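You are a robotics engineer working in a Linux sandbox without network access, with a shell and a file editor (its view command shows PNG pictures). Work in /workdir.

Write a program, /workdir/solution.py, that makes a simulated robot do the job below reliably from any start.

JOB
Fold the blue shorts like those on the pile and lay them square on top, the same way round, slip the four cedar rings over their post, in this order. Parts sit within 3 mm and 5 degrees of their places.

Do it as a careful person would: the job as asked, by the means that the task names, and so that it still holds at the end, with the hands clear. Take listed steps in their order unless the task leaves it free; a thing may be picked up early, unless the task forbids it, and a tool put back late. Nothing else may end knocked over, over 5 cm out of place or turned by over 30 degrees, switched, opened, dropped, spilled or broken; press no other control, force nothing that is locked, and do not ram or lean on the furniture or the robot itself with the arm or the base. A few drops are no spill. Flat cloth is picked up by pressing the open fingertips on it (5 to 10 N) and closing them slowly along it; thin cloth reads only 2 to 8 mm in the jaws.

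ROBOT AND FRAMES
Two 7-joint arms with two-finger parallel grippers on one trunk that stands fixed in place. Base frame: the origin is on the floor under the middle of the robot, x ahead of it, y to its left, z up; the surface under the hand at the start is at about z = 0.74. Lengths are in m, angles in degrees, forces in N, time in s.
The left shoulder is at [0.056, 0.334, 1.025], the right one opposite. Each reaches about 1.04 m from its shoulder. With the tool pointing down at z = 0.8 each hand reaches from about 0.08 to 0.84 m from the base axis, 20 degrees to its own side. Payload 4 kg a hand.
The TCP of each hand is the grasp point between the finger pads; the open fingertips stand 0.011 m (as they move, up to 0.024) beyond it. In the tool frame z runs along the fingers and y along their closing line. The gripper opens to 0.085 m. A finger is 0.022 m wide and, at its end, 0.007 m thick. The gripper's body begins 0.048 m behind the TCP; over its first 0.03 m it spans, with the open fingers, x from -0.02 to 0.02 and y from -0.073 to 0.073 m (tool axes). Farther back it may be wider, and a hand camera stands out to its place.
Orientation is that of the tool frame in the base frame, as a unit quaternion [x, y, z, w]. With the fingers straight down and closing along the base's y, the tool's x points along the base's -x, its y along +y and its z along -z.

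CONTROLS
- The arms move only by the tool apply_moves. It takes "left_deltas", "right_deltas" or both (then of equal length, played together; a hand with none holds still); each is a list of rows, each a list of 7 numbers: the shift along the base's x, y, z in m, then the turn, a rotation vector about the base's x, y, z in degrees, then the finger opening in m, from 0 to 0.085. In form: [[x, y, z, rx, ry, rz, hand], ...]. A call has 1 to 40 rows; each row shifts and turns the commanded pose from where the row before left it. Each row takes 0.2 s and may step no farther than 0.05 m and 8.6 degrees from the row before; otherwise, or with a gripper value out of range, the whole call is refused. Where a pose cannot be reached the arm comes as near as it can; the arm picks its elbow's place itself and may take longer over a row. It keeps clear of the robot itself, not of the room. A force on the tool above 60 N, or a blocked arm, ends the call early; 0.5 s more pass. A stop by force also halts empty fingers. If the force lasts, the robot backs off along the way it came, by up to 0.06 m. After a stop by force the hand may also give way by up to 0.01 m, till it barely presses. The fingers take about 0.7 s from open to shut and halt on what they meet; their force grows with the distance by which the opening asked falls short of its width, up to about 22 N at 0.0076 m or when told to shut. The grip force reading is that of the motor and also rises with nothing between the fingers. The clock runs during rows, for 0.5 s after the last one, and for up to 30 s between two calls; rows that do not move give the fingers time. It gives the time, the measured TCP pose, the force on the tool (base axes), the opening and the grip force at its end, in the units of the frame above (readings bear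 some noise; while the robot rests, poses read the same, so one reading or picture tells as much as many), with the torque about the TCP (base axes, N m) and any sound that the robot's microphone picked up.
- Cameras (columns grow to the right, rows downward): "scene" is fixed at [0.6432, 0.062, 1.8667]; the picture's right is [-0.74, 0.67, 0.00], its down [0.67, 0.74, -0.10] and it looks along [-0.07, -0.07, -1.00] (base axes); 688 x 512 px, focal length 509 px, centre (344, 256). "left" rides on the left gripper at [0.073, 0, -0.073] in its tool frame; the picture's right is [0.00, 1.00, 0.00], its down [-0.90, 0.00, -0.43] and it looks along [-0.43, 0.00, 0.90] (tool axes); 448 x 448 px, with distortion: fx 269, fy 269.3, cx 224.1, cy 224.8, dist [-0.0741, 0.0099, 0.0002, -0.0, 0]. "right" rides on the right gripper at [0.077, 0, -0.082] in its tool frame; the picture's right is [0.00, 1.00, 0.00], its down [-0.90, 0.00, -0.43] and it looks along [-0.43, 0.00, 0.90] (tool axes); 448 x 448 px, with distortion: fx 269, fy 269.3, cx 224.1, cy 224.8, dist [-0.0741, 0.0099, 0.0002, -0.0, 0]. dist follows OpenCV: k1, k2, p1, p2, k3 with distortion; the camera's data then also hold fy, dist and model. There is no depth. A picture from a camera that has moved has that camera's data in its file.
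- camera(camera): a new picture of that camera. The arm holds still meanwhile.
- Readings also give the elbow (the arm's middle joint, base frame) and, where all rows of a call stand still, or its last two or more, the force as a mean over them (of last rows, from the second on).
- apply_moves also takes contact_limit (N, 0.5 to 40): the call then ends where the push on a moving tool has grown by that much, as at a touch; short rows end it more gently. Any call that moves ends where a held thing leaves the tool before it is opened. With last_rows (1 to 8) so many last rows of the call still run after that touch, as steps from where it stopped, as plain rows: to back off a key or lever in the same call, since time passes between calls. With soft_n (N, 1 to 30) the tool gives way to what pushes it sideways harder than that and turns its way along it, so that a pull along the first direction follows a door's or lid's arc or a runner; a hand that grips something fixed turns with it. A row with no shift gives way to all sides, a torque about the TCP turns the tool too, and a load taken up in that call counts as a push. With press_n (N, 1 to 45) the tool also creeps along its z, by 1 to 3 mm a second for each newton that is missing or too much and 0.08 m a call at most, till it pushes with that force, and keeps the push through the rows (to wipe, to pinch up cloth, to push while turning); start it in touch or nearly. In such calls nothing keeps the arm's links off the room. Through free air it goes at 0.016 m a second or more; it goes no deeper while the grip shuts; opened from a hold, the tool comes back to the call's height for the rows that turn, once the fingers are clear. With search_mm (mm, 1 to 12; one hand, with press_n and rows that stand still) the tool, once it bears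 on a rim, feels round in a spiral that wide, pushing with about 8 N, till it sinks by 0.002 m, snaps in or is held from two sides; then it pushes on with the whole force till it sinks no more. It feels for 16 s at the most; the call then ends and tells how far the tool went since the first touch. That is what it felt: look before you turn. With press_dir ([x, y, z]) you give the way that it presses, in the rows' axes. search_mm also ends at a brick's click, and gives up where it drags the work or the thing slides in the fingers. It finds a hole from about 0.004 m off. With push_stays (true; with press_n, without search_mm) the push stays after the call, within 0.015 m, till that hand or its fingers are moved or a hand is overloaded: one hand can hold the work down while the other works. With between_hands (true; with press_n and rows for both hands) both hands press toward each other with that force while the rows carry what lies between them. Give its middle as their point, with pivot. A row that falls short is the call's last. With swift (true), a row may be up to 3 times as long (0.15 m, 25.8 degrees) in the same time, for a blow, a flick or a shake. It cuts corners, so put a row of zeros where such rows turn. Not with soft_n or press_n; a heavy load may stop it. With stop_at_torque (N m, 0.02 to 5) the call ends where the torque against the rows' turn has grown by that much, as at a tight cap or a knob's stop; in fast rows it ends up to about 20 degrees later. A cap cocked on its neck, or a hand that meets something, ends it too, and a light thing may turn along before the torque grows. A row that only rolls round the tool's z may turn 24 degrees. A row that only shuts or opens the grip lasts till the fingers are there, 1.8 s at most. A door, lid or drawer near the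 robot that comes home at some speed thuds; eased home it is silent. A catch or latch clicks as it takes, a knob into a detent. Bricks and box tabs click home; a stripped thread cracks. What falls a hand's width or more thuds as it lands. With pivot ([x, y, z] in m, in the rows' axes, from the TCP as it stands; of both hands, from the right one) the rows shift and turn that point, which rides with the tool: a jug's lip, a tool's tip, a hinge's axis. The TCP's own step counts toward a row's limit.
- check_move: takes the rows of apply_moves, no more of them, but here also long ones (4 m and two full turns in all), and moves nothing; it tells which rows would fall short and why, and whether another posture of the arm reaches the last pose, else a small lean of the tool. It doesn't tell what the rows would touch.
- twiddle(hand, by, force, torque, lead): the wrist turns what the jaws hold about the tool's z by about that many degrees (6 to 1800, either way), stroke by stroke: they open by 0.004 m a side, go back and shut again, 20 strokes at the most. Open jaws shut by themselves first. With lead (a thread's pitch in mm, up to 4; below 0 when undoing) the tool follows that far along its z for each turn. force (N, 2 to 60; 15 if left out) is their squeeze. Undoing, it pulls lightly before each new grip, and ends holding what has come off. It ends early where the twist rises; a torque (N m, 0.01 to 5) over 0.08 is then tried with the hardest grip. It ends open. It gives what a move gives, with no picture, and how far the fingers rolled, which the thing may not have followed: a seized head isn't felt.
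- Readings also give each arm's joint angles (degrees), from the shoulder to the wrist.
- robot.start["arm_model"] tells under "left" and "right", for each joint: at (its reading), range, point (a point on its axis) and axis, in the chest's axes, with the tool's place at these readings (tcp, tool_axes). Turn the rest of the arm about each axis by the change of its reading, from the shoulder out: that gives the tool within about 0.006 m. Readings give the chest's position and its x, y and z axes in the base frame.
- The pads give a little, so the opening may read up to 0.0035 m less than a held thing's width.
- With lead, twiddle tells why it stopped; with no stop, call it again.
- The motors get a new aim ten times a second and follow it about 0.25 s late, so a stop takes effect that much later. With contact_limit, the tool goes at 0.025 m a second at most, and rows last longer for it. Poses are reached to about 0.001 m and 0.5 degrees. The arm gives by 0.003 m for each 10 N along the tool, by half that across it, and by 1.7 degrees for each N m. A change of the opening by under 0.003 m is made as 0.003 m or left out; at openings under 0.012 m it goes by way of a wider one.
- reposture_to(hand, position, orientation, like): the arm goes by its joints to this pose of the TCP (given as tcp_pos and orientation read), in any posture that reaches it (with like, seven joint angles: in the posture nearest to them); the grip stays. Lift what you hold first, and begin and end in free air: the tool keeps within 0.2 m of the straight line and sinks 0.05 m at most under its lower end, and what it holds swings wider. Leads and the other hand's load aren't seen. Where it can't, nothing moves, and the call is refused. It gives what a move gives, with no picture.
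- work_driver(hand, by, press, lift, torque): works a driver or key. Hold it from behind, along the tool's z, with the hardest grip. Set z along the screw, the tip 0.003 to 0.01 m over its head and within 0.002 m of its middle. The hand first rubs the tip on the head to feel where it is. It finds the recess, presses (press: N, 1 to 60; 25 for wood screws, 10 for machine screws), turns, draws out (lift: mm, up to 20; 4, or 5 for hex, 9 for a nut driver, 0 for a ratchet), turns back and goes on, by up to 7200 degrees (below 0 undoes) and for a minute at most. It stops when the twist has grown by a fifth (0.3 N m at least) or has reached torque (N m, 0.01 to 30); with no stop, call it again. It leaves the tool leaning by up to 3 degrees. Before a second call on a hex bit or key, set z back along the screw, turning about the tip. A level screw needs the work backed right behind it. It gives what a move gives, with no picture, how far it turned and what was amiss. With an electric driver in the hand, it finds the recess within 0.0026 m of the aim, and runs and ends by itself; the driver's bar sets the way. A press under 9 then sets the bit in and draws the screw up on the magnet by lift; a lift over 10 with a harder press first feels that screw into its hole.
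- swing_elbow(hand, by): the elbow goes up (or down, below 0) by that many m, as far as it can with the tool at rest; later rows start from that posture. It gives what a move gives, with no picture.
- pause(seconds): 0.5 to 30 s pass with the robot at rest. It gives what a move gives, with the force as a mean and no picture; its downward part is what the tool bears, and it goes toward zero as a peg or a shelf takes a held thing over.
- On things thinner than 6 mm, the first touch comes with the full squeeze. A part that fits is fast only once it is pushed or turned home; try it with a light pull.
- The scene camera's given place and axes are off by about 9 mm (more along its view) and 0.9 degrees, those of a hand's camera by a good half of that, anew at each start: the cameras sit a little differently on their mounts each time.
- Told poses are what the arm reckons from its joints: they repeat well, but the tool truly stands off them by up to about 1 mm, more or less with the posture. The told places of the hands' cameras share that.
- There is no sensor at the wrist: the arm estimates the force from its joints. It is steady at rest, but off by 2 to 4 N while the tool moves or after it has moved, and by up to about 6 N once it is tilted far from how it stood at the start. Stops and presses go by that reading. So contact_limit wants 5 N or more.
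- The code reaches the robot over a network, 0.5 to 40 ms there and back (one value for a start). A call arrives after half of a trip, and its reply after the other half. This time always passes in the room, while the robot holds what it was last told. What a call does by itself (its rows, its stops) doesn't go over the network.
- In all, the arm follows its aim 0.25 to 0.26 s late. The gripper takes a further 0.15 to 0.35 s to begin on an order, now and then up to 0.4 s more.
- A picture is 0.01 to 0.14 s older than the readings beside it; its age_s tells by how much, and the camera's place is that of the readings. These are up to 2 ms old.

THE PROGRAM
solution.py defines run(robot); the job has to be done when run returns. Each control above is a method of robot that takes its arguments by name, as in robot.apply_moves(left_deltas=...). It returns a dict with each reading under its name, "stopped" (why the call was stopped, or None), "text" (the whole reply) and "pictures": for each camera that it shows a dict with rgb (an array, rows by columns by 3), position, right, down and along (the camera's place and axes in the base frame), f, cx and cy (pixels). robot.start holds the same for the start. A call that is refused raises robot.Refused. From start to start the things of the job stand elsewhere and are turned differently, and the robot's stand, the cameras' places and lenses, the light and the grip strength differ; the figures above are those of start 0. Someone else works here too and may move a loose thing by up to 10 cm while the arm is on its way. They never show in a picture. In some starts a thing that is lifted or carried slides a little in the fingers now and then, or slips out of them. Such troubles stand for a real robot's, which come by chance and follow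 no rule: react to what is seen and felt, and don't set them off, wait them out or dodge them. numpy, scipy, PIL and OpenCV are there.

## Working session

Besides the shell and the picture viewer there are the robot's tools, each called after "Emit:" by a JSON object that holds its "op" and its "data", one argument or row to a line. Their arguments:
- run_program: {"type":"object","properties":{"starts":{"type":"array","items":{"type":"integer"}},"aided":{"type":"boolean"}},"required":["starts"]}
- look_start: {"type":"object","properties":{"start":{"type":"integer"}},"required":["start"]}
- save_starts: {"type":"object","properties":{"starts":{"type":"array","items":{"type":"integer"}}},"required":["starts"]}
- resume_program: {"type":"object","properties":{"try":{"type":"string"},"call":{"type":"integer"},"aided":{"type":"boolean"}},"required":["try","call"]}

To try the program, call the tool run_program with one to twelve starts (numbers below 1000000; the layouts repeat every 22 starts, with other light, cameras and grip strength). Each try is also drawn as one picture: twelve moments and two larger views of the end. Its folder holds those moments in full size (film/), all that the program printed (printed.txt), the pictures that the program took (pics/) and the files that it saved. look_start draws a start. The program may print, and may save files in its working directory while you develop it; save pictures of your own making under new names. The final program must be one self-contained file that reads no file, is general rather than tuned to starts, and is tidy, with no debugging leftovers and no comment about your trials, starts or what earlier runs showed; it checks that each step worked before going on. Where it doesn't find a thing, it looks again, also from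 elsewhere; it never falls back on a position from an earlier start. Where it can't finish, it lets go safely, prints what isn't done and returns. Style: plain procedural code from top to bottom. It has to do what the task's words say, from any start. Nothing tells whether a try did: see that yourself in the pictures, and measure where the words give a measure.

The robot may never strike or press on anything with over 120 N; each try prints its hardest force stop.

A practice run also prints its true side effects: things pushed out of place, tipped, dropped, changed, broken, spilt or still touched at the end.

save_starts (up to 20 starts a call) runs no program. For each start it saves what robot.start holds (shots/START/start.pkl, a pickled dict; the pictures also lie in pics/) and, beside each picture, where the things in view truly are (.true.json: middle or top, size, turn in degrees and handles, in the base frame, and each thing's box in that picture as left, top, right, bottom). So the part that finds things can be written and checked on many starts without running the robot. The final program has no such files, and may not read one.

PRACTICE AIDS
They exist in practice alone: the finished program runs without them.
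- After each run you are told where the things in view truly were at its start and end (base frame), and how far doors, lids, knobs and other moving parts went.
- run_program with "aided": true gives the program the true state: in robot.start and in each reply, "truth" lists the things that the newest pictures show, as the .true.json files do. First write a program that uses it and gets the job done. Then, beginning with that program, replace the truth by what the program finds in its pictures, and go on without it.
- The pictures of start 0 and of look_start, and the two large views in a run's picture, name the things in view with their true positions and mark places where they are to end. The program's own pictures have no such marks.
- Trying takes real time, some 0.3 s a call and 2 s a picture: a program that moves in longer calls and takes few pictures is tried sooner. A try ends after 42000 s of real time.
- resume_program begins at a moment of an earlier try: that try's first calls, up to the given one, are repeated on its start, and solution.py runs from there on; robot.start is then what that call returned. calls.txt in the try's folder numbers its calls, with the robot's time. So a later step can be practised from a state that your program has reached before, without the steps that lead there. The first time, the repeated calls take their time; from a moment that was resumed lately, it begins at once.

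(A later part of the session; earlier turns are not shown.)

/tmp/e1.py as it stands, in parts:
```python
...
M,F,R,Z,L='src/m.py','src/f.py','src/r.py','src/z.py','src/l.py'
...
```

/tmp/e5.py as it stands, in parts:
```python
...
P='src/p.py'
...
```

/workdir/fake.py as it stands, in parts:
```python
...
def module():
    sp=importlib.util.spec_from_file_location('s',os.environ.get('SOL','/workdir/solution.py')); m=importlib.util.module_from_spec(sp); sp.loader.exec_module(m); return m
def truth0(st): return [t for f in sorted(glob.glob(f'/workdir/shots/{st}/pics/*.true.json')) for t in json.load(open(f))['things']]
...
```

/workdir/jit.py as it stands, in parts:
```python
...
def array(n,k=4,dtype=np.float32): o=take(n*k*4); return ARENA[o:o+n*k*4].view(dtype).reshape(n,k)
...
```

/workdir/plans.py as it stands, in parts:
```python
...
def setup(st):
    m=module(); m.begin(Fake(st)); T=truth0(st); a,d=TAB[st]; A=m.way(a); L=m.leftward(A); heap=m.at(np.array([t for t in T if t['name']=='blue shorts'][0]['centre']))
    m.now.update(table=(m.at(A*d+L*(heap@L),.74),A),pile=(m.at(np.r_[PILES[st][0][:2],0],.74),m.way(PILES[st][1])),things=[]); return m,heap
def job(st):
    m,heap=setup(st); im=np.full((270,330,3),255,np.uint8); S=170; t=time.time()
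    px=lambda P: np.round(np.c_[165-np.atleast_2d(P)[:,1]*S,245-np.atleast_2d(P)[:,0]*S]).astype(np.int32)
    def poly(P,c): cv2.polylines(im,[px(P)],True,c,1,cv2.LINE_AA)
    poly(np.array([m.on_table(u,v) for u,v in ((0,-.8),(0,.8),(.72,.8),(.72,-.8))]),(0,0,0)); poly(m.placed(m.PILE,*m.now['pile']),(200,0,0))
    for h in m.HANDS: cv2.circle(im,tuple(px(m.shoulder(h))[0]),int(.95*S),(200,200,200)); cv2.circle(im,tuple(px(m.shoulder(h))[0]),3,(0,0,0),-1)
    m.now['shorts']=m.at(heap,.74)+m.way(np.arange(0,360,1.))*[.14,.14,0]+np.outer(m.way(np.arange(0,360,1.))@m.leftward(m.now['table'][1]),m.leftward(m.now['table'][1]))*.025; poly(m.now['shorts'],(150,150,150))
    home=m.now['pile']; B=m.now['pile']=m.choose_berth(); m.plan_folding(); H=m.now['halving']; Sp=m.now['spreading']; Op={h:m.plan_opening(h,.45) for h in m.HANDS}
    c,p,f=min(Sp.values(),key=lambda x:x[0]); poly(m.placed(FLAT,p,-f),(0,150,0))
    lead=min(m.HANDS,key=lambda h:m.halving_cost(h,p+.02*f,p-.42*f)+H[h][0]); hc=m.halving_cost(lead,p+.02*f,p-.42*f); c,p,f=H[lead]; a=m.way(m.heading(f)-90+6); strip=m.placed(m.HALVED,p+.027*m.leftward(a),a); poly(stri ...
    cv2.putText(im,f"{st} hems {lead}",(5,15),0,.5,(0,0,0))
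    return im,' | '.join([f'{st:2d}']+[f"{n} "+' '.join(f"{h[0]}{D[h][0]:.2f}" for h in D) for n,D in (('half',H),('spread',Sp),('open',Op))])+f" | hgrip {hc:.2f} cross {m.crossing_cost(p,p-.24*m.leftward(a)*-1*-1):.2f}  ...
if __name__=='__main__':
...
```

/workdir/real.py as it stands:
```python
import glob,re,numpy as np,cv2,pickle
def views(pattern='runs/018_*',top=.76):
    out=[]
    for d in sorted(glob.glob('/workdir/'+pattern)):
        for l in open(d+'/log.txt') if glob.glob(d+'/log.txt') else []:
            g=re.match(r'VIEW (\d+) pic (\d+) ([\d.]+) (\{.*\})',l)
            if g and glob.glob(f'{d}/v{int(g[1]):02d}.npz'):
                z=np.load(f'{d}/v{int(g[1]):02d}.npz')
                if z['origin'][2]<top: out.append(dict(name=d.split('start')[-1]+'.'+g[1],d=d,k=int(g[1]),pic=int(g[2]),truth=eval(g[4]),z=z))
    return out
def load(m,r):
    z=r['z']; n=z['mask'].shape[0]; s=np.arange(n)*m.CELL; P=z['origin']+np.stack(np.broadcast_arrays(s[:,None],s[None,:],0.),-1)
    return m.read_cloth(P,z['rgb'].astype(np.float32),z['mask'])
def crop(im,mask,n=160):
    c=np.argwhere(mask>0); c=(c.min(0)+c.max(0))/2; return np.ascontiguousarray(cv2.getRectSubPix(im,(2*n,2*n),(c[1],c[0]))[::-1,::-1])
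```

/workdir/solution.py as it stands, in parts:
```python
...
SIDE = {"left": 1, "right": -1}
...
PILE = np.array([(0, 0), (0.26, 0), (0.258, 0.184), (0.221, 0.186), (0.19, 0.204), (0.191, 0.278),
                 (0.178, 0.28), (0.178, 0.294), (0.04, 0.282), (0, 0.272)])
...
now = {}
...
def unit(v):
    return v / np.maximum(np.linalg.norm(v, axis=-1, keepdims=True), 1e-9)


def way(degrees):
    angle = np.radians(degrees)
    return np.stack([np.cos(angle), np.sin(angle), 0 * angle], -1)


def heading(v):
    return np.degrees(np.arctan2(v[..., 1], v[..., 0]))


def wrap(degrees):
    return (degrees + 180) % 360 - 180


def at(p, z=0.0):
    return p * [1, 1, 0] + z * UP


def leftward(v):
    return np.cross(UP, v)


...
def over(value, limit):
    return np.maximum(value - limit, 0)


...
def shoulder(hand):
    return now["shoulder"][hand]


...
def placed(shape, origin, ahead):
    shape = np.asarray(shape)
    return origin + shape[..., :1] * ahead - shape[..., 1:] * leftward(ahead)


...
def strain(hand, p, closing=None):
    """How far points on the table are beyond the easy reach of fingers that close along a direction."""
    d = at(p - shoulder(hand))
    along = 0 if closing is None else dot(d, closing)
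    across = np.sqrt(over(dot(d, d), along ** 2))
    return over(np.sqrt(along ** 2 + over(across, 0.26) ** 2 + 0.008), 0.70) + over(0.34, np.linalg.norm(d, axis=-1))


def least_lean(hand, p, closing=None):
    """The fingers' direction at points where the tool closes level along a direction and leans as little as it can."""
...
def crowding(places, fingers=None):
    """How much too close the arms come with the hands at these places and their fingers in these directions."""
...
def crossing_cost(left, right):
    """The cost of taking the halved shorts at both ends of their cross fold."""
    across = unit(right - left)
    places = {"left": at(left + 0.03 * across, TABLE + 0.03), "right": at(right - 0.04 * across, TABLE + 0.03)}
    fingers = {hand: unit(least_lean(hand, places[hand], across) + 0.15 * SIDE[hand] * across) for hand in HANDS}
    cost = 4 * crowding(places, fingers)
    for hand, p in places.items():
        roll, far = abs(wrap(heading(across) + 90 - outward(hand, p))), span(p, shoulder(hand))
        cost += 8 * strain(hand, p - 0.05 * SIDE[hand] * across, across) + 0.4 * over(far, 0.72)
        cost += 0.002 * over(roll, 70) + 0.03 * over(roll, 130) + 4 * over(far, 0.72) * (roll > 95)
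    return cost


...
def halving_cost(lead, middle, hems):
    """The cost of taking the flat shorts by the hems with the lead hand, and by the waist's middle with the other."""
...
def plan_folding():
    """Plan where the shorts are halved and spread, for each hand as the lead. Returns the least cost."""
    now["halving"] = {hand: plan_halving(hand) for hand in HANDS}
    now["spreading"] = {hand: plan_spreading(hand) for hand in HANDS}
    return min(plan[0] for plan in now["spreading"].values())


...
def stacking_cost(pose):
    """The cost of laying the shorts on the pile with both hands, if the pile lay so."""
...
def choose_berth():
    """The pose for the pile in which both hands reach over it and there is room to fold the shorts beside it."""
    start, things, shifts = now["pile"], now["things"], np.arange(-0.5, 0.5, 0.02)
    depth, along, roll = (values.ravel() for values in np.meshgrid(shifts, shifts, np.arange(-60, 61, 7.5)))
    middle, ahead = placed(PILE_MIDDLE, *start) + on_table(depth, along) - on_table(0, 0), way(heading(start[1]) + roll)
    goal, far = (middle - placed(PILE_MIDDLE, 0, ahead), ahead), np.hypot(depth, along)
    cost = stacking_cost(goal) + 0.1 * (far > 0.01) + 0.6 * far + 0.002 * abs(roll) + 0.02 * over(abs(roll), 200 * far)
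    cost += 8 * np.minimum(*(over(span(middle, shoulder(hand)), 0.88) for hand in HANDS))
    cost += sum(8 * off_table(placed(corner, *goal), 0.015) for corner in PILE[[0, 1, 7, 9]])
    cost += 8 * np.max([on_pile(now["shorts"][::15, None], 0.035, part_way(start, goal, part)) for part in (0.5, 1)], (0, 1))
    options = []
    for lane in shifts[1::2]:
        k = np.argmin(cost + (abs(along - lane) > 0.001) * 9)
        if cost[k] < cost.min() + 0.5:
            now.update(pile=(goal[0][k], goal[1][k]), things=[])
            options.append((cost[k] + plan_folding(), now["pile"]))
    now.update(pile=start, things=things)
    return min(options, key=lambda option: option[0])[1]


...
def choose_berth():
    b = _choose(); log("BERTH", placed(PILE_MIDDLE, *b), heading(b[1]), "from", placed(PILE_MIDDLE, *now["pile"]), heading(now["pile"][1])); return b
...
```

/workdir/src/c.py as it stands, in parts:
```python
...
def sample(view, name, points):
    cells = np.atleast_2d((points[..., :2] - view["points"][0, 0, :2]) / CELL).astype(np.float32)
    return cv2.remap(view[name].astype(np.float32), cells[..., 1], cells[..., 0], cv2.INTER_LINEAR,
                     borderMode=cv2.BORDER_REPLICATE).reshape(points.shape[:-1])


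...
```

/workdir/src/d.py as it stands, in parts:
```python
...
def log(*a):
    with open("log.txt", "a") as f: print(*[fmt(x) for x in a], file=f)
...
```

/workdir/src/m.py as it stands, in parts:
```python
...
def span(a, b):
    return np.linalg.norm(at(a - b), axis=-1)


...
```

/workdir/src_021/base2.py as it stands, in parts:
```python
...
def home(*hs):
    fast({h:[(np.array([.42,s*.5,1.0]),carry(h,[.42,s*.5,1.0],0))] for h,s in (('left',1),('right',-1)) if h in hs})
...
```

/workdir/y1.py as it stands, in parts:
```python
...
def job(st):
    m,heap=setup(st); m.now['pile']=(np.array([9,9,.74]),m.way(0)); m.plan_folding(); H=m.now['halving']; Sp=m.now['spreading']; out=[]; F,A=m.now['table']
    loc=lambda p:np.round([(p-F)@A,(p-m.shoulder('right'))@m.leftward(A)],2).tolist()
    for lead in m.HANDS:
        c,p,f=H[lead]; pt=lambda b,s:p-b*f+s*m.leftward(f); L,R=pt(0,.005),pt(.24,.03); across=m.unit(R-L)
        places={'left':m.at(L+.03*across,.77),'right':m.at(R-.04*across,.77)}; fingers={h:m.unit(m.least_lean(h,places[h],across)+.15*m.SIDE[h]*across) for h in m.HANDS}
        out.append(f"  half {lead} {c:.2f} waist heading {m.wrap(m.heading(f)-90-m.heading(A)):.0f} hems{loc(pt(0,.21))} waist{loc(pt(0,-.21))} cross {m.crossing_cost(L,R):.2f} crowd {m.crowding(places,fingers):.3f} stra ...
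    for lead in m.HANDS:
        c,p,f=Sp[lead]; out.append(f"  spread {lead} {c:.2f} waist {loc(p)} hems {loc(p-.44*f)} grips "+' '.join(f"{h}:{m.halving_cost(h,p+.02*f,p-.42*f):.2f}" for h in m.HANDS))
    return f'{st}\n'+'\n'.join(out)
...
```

```bash
cd /workdir && python3 -c "
import pickle,numpy as np
for s in (3,20):
    w=pickle.load(open(f'runs/023_start{s}/world.pkl','rb')); F,A=w['table']; print(s,F,A,F@A)
for s in (2,7,13,14,10):
    import glob
    for f in glob.glob(f'runs/022_start{s}/world.pkl'):
        w=pickle.load(open(f,'rb')); F,A=w['table']; print(s,F.round(3),A.round(3),(F@A).round(3),w['pile'])
"
cat > y2.py <<'E'
import sys,numpy as np,re
from plans import *
def job(st):
    m,heap=setup(st); src=open('/workdir/solution.py').read()
    def patch(name,*subs):
        g=re.search(rf'\ndef {name}\(.*?\n\n\n',src,re.S)[0]
        for a,b in subs: assert a in g,a; g=g.replace(a,b)
        exec(g,m.__dict__)
    patch('crossing_cost',(' + 4 * over(far, 0.72) * (roll > 95)',''),('0.03 * over(roll, 130)','0'))
    patch('choose_berth',('np.arange(-60, 61, 7.5)','np.arange(-90, 91, 7.5)'),('0.02 * over(abs(roll), 200 * far)','0.002 * over(abs(roll), 200 * far)'))
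    m.now['shorts']=m.at(heap,.74)+m.way(np.arange(0,360,1.))*.14; home=m.now['pile']
    B=m.now['pile']=m.choose_berth(); m.plan_folding(); H=m.now['halving']; Sp=m.now['spreading']; out=[]; F,A=m.now['table']
    loc=lambda p:np.round([(p-F)@A,(p-m.shoulder('right'))@m.leftward(A)],2).tolist()
    out.append(f"  berth {[loc(m.placed(c,*B)) for c in m.PILE[[0,1,7,9]]]} heading {m.wrap(m.heading(B[1])-m.heading(A)):.0f} from {m.wrap(m.heading(home[1])-m.heading(A)):.0f} {loc(m.placed(m.PILE_MIDDLE,*home))} cost {m.stacking_cost(B):.2f}")
    for lead in m.HANDS:
        c,p,f=H[lead]; pt=lambda b,s:p-b*f+s*m.leftward(f); L,R=pt(0,.005),pt(.24,.03); across=m.unit(R-L)
        places={'left':m.at(L+.03*across,.77),'right':m.at(R-.04*across,.77)}; fingers={h:m.unit(m.least_lean(h,places[h],across)+.15*m.SIDE[h]*across) for h in m.HANDS}
        out.append(f"  half {lead} {c:.2f} waist heading {m.wrap(m.heading(f)-90-m.heading(A)):.0f} hems{loc(pt(0,.21))} waist{loc(pt(0,-.21))} cross {m.crossing_cost(L,R):.2f} crowd {m.crowding(places,fingers):.3f} strain {[round(float(m.strain(h,places[h]-.05*m.SIDE[h]*across,across)),3) for h in m.HANDS]} L{loc(L)} R{loc(R)}")
    for lead in m.HANDS:
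        c,p,f=Sp[lead]; out.append(f"  spread {lead} {c:.2f} waist {loc(p)} hems {loc(p-.44*f)} grips "+' '.join(f"{h}:{m.halving_cost(h,p+.02*f,p-.42*f):.2f}" for h in m.HANDS))
    return f'{st}\n'+'\n'.join(out)
with Pool(2) as p: print(*p.map(job,map(int,sys.argv[1:])),sep='\n')
E
OMP_NUM_THREADS=1 python3 y2.py 2 7 13 14
```

```text
3 [ 0.43416356 -0.29557063  0.74      ] [ 0.70710678 -0.70710678 -0.        ] 0.5160000000000002
20 [ 0.40022244 -0.32951176  0.74      ] [ 0.70710678 -0.70710678 -0.        ] 0.5160000000000002
2 [0.397 0.4   0.74 ] [0.707 0.707 0.   ] 0.564 (array([0.70785993, 0.52875111, 0.74      ]), array([0.91921312, 0.39376038, 0.        ]))
7 [0.331 0.406 0.74 ] [0.719 0.695 0.   ] 0.52 (array([0.67717645, 0.40666551, 0.74      ]), array([0.92382724, 0.38280966, 0.        ]))
13 [0.4   0.403 0.74 ] [0.707 0.707 0.   ] 0.568 None
14 [0.425 0.285 0.74 ] [0.719 0.695 0.   ] 0.504 (array([0.73180053, 0.23018197, 0.74      ]), array([0.88498119, 0.46562678, 0.        ]))
10 [ 0.324 -0.395  0.74 ] [ 0.707 -0.707 -0.   ] 0.508 (array([ 0.31044765, -0.80158506,  0.74      ]), array([ 0.65151991, -0.75863154,  0.        ]))
2
  berth [[0.28, 0.0], [0.35, -0.25], [0.05, -0.25], [0.02, -0.07]] heading -74 from -22 [0.38, 0.0] cost 0.04
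  half left 0.41 waist heading -112 hems[0.35, 0.45] waist[0.19, 0.06] cross 0.27 crowd 0.000 strain [0.0, 0.0] L[0.27, 0.26] R[0.06, 0.37]
  half right 0.36 waist heading -6 hems[0.04, 0.34] waist[0.46, 0.29] cross 0.09 crowd 0.000 strain [0.0, 0.0] L[0.25, 0.31] R[0.19, 0.08]
  spread left 0.75 waist [0.19, 0.05] hems [0.24, 0.49] grips left:0.09 right:3.91
  spread right 1.02 waist [0.09, 0.39] hems [0.41, 0.09] grips left:0.11 right:2.77
7
  berth [[0.26, 0.04], [0.39, -0.19], [0.1, -0.27], [0.03, -0.1]] heading -60 from -22 [0.32, -0.07] cost 0.02
  half left 0.32 waist heading -104 hems[0.34, 0.53] waist[0.24, 0.13] cross 0.26 crowd 0.000 strain [0.0, 0.0] L[0.29, 0.34] R[0.06, 0.42]
  half right 0.24 waist heading 8 hems[0.02, 0.34] waist[0.44, 0.4] cross 0.09 crowd 0.000 strain [0.0, 0.0] L[0.23, 0.37] R[0.24, 0.13]
  spread left 0.61 waist [0.23, 0.09] hems [0.22, 0.53] grips left:0.09 right:3.63
  spread right 0.78 waist [0.07, 0.55] hems [0.39, 0.24] grips left:0.23 right:2.85
13
  berth [[0.29, -0.04], [0.33, -0.29], [0.02, -0.26], [0.02, -0.08]] heading -81 from -14 [0.36, -0.03] cost 0.10
  half left 0.43 waist heading -112 hems[0.35, 0.41] waist[0.19, 0.02] cross 0.27 crowd 0.000 strain [0.0, 0.001] L[0.27, 0.22] R[0.06, 0.34]
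  half right 0.37 waist heading -8 hems[0.04, 0.29] waist[0.46, 0.23] cross 0.11 crowd 0.000 strain [0.0, 0.002] L[0.25, 0.26] R[0.19, 0.02]
  spread left 0.76 waist [0.19, 0.02] hems [0.25, 0.45] grips left:0.10 right:3.97
  spread right 1.06 waist [0.07, 0.36] hems [0.38, 0.05] grips left:0.11 right:2.62
14
  berth [[0.27, -0.02], [0.39, -0.25], [0.09, -0.31], [0.03, -0.14]] heading -63 from -18 [0.26, -0.24] cost 0.00
  half left 0.29 waist heading -105 hems[0.36, 0.52] waist[0.26, 0.11] cross 0.26 crowd 0.000 strain [0.0, 0.0] L[0.31, 0.32] R[0.09, 0.41]
  half right 0.13 waist heading 8 hems[0.04, 0.29] waist[0.46, 0.34] cross 0.09 crowd 0.000 strain [0.0, 0.0] L[0.25, 0.31] R[0.25, 0.07]
  spread left 0.55 waist [0.25, 0.05] hems [0.25, 0.49] grips left:0.09 right:3.60
  spread right 0.66 waist [0.09, 0.53] hems [0.4, 0.22] grips left:0.21 right:2.84
```

```bash
cd /workdir && cat > y3.py <<'E'
import real,re,numpy as np
from fake import module
m=module()
V=[r for r in real.views('runs/02[03]_*',.79)]
for i,r in enumerate(V[:-1]):
    L=open(r['d']+'/log.txt').read(); T=L[L.index(f"VIEW {r['k']} "):].split('\nVIEW')[0]
    if '> open_out' not in T or '> lay' not in T or not r['truth'].get('own_corners') or V[i+1]['d']!=r['d']: continue
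    pre=T.split('< grip')[0].split('\n')[-2]; P={h:np.array(eval(p)) for h,p in re.findall(r'([lr]):(\[.*?\])',pre)}; lead=re.search(r'> lay real=\d+ (\w)',T)[1]; o='r' if lead=='l' else 'l'
    v=real.load(m,r); fwd=-m.leftward(m.unit(m.at(P[lead]-P[o]))); behind=(v['middle']-(P['l']+P['r'])/2)@fwd
    C=np.array(r['truth']['own_corners']); lab=''.join(sorted('OoWwx'[np.argmin(np.r_[m.span(C,p),.065])] for p in P.values()))
    n=V[i+1]; w=real.load(m,n); C2=np.array(n['truth']['own_corners']); exp=(m.sample(w,'distance',C2[2:])>-.03).sum()
    print(r['d'].split('/')[-1][1:3]+'/'+r['name'],'HEAP' if v['area']<.07 else '',lab,'flip' if behind>0 else 'same',round(abs(behind),3),'w',re.search(r'< tauten ([\d.]+)',T)[1],'-> area',round(w['area'],3),'W at edge',exp,'WW',round(float(m.span(C2[2],C2[3])),2))
E
python3 y3.py | sort -k2,2 -k3,3 | column -t | cut -c1-110
```

```text
bash: column: command not found
```

```bash
cd /workdir && cat all.sh && wc src/*.py && cat src/m.py
```

```text
#!/bin/bash
cd /workdir; ./mk.sh src/m.py src/p.py src/c.py src/s.py src/r.py src/l.py src/b.py src/f.py src/z.py "$@"
    45    519   3393 src/a1.py
   119    775   5947 src/b.py
    56    240   3138 src/base0.py
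    68    226   3370 src/base1.py
    22     95   1183 src/base2.py
   214   1560  12159 src/c.py
    76    492   4198 src/d.py
    13     29    838 src/e1.py
    38    328   2631 src/e10.py
     2      4     44 src/e11.py
    23     53   1459 src/e2.py
    15     34    989 src/e3.py
    20     38   1029 src/e4.py
    27     50   1649 src/e5.py
    31     66   2009 src/e6.py
    33     87   1780 src/e7.py
    43    133   2888 src/e8.py
   131    441   9666 src/e9.py
   409   2704  20469 src/f.py
   171   1401   9872 src/l.py
   266   1303  10194 src/m.py
   166   1088   7907 src/p.py
   211   1212   9948 src/r.py
   122    708   5822 src/s.py
    40    330   2320 src/v1.py
    24    100    835 src/z.py
  2385  14016 125737 total
"""Fold the shorts like those on the pile, lay them on top, then slip the cedar rings over their post."""
from itertools import zip_longest

import cv2
import numpy as np
from scipy.ndimage import gaussian_filter1d
from scipy.optimize import least_squares, minimize
from scipy.spatial.transform import Rotation

UP = np.array([0.0, 0.0, 1.0])
HANDS = ("left", "right")
SIDE = {"left": 1, "right": -1}
UPPER_ARM, FOREARM, WRIST = 0.4208, 0.3143, 0.3095
OPEN, HOVER = 0.085, 0.16
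TABLE, TABLE_LENGTH, TABLE_DEPTH = 0.74, 1.6, 0.72
RING_RADIUS, RING_THICKNESS, POST_RADIUS, POST_HEIGHT = 0.021, 0.015, 0.042, 0.085
WAIST, BAND, LENGTH, FOLDED_LENGTH, FOLDED_WIDTH, PILE_HEIGHT = 0.36, 0.04, 0.465, 0.26, 0.294, 0.032
# Outlines as (ahead, to the right), from the left end of the cross fold: the shorts folded lengthwise, and the pile.
HALVED = np.array([(0.25, 0), (-0.215, 0.05), (-0.215, 0.293), (-0.02, 0.265), (0.12, 0.229), (0.21, 0.182), (0.25, 0.18)])
PILE = np.array([(0, 0), (0.26, 0), (0.258, 0.184), (0.221, 0.186), (0.19, 0.204), (0.191, 0.278),
                 (0.178, 0.28), (0.178, 0.294), (0.04, 0.282), (0, 0.272)])
PILE_MIDDLE, PILE_GYRATION = (0.127, 0.145), 0.09
# Stretches of the pile's sides that a finger can push on, each running clockwise.
PILE_SIDES = np.array([((-0.015, 0.26), (-0.015, 0.03)), ((0.025, -0.014), (0.23, -0.014)),
                       ((0.255, 0.03), (0.255, 0.16)), ((0.16, 0.281), (0.025, 0.281))])
CELL, STEPS = 0.002, 30
now = {}


# ---------------------------------------------------------------- geometry

def unit(v):
    return v / np.maximum(np.linalg.norm(v, axis=-1, keepdims=True), 1e-9)


def way(degrees):
    angle = np.radians(degrees)
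    return np.stack([np.cos(angle), np.sin(angle), 0 * angle], -1)


def heading(v):
    return np.degrees(np.arctan2(v[..., 1], v[..., 0]))


def wrap(degrees):
    return (degrees + 180) % 360 - 180


def at(p, z=0.0):
    return p * [1, 1, 0] + z * UP


def leftward(v):
    return np.cross(UP, v)


def dot(a, b):
    return (a * b).sum(-1)


def span(a, b):
    return np.linalg.norm(at(a - b), axis=-1)


def over(value, limit):
    return np.maximum(value - limit, 0)


def frame(z, x):
    z = unit(z)
    x = unit(x - z * (x @ z))
    return Rotation.from_matrix(np.stack([x, np.cross(z, x), z], 1))


def turn(axis, degrees):
    return Rotation.from_rotvec(unit(np.asarray(axis, float)) * np.radians(degrees))


def depth_in(points, origin, ahead, lengthwise, leftwise):
    """How deep points lie in a level rectangle, given by its ranges ahead of and to the left of an origin."""
    a, b = dot(points - origin, ahead), dot(points - origin, leftward(ahead))
    return over(np.min([a - lengthwise[0], lengthwise[1] - a, b - leftwise[0], leftwise[1] - b], 0), 0)


# ---------------------------------------------------------------- arms

def shoulder(hand):
    return now["shoulder"][hand]


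def other(hand):
    return "right" if hand == "left" else "left"


def nearest(*points):
    return min(HANDS, key=lambda hand: max(span(p, shoulder(hand)) for p in points))


def position(hand):
    return np.array(now["reading"][hand + "_tcp_pos"])


def orientation(hand):
    return Rotation.from_quat(now["reading"][hand + "_orientation"])


def gap(hand):
    return now["reading"][hand + "_finger_gap"]


def elbow_for(wrist):
    """The raised elbow for a wrist, both measured from the shoulder."""
    reach = np.clip(np.linalg.norm(wrist, axis=-1, keepdims=True), 0.2, UPPER_ARM + FOREARM - 0.001)
    along = unit(wrist)
    base = (UPPER_ARM ** 2 - FOREARM ** 2 + reach ** 2) / (2 * reach)
    return base * along + np.sqrt(UPPER_ARM ** 2 - base ** 2) * unit(UP - along * along[..., 2:])


def slack(hand, p, rotation):
    """How far (m) a pose of the tool is inside the arm's limits."""
    z = rotation.apply(UP)
    wrist = p - WRIST * z - shoulder(hand)
    reach = np.linalg.norm(wrist)
    bend = np.degrees(np.arccos(np.clip(unit(wrist - elbow_for(wrist)) @ z, -1, 1)))
    return min(UPPER_ARM + FOREARM - 0.012 - reach, reach - 0.27, (110 - bend) / 300)


def posture(hand, p, rotation):
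    """Joint angles for a pose, with the elbow up."""
    wrist = p - WRIST * rotation.apply(UP) - shoulder(hand)
    upper, fore = unit(elbow_for(wrist)), unit(wrist - elbow_for(wrist))
    bend = np.degrees(np.arccos(upper @ fore))
    upper_frame = frame(upper, fore)
    hand_frame = (upper_frame * turn([0, 1, 0], bend)).inv() * rotation * turn(UP, 180)
    angles = []
    for joint in (upper_frame, hand_frame):
        a, b, c = joint.as_euler("ZYZ", degrees=True)
        angles.append((wrap(a + 180), -b, wrap(c + 180)) if abs(c if joint is upper_frame else a) > 90 else (a, b, c))
    (a, b, c), (d, e, f) = angles
    return [float(q) for q in (-SIDE[hand] * a, b, SIDE[hand] * c, bend, SIDE[hand] * d, e, SIDE[hand] * f)]


def lean_needed(hand, p, rotation, axis, most=110):
    """The least turn of the tool about an axis with which the arm reaches p."""
    options = []
    for lean in sorted(range(-50, most + 1, 2), key=abs):
        options.append((slack(hand, p, turn(axis, lean) * rotation), lean))
        if options[-1][0] > 0:
            break
    return max(options)[1]


def reaching(hand, p, rotation):
    """The rotation, tipped away from the shoulder or toward it as far as the reach needs."""
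    axis = np.cross(rotation.apply(UP), p - shoulder(hand))
    return turn(axis, lean_needed(hand, p, rotation, axis)) * rotation


def upright(yaw):
    """Fingers straight down, with the camera on the side of this heading."""
    return frame(-UP, way(yaw))


def level(hand, p, closing, least=0):
    """Fingers that close level along a direction, the camera outward, leaning as far as the reach needs."""
    toward = leftward(closing) * (1 if leftward(closing) @ (p - shoulder(hand)) >= 0 else -1)
    axis, rotation = -leftward(toward), upright(heading(toward))
    return turn(axis, max(least, lean_needed(hand, p, rotation, axis, 64))) * rotation


def lean_of(rotation):
    return np.degrees(np.arccos(np.clip(-rotation.apply(UP)[2], -1, 1)))


def yaw_of(rotation):
    return heading((turn(np.cross(rotation.apply(UP), -UP), lean_of(rotation)) * rotation).apply([1, 0, 0]))


def outward(hand, p):
    return heading(p - shoulder(hand))


def tip_length(opening):
    """How far the fingertips stand beyond the TCP."""
    return 0.024 - 0.93 * (0.057 - np.sqrt(0.057 ** 2 - (opening / 2 - 0.005) ** 2))


def tip_offset(rotation, opening):
    """From the TCP to the lowest point of the fingertips, midway between them."""
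    x, _, z = rotation.as_matrix().T
    return z * tip_length(opening) - x * 0.010 * np.clip(4 * x[2], -1, 1)


def hand_corners(opening):
    """Corners of the fingertips, the knuckles and the camera, in the tool's frame."""
    parts = [(0.011, opening / 2 + 0.007, tip_length(opening)), (0.02, 0.063 + 0.12 * opening, -0.048)]
    corners = [(sx * x, sy * y, z) for x, y, z in parts for sx in (1, -1) for sy in (1, -1)]
    return np.array(corners + [(0.11, 0.03, -0.065), (0.11, -0.03, -0.065)])


def hangs_below(rotation, opening):
    """How far the lowest part of the hand lies under the TCP."""
    return -rotation.apply(hand_corners(opening))[:, 2].min()


def move(ways, step=0.048, **options):
    """Play waypoints (position, rotation, opening, least rows) for one or both hands. None keeps a value."""
    last = {h: (position(h), orientation(h), now["opening"][h]) for h in ways}
    rows = {h: [] for h in ways}
    for points in zip_longest(*ways.values(), fillvalue=(None,)):
        count, steps = 1, {}
        for h, point in zip(ways, points):
            point = (*point, None, None, None)
            goal = [old if new is None else new for old, new in zip(last[h], point)]
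            shift, roll = goal[0] - last[h][0], (goal[1] * last[h][1].inv()).as_rotvec(degrees=True)
            count = max(count, np.linalg.norm(shift) / step, np.linalg.norm(roll) / 8.4, point[3] or 1)
            steps[h], last[h] = (shift, roll, last[h][2], goal[2]), goal
        count = int(np.ceil(count))
        for h, (shift, roll, first, final) in steps.items():
            for opening in np.linspace(first, final, count + 1)[1:]:
                rows[h].append([float(v) for v in (*shift / count, *roll / count, opening)])
    for first in range(0, len(rows[h]), 40):
        part = {h: rows[h][first:first + 40] for h in ways}
        now["reading"] = now["robot"].apply_moves(**{h + "_deltas": part[h] for h in ways}, **options)
        now["opening"].update({h: part[h][-1][6] for h in ways})
        if now["reading"]["stopped"]:
            return False
    return all(np.linalg.norm(position(h) - last[h][0]) < 0.025 for h in ways)


def go(hand, p=None, rotation=None, opening=None, rows=None, **options):
    return move({hand: [(p, rotation, opening, rows)]}, **options)


def rise(hand):
    """Take an empty hand straight up to where it can travel, and open it."""
    p = at(position(hand), max(position(hand)[2], TABLE + HOVER))
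    if p[2] > position(hand)[2] + 0.025 or now["opening"][hand] < OPEN:
        go(hand, p, reaching(hand, p, orientation(hand)), OPEN)


def travel(hand, p, rotation):
    """Bring an empty hand through free air to a pose, in the usual posture."""
    robot = now["robot"]
    rise(hand)
    try:
        now["reading"] = robot.reposture_to(hand=hand, position=[float(v) for v in p],
                                            orientation=[float(v) for v in rotation.as_quat()],
                                            like=posture(hand, p, rotation))
    except robot.Refused:
        go(hand, p, rotation)
    return np.linalg.norm(position(hand) - p) < 0.01


def rest(hand):
    p = shoulder(hand) + 0.40 * way(35 * SIDE[hand])
    if np.linalg.norm(position(hand) - p) > 0.01:
        travel(hand, p, upright(35 * SIDE[hand]))


def begin(robot):
    start = robot.start
    now.update(robot=robot, reading=start, opening={}, shoulder={}, mount={c: np.zeros(6) for c in start["pictures"]})
    for hand in HANDS:
        now["shoulder"][hand] = np.add(start["chest position"], start["arm_model"][hand]["point"][1])
        now["opening"][hand] = OPEN
```

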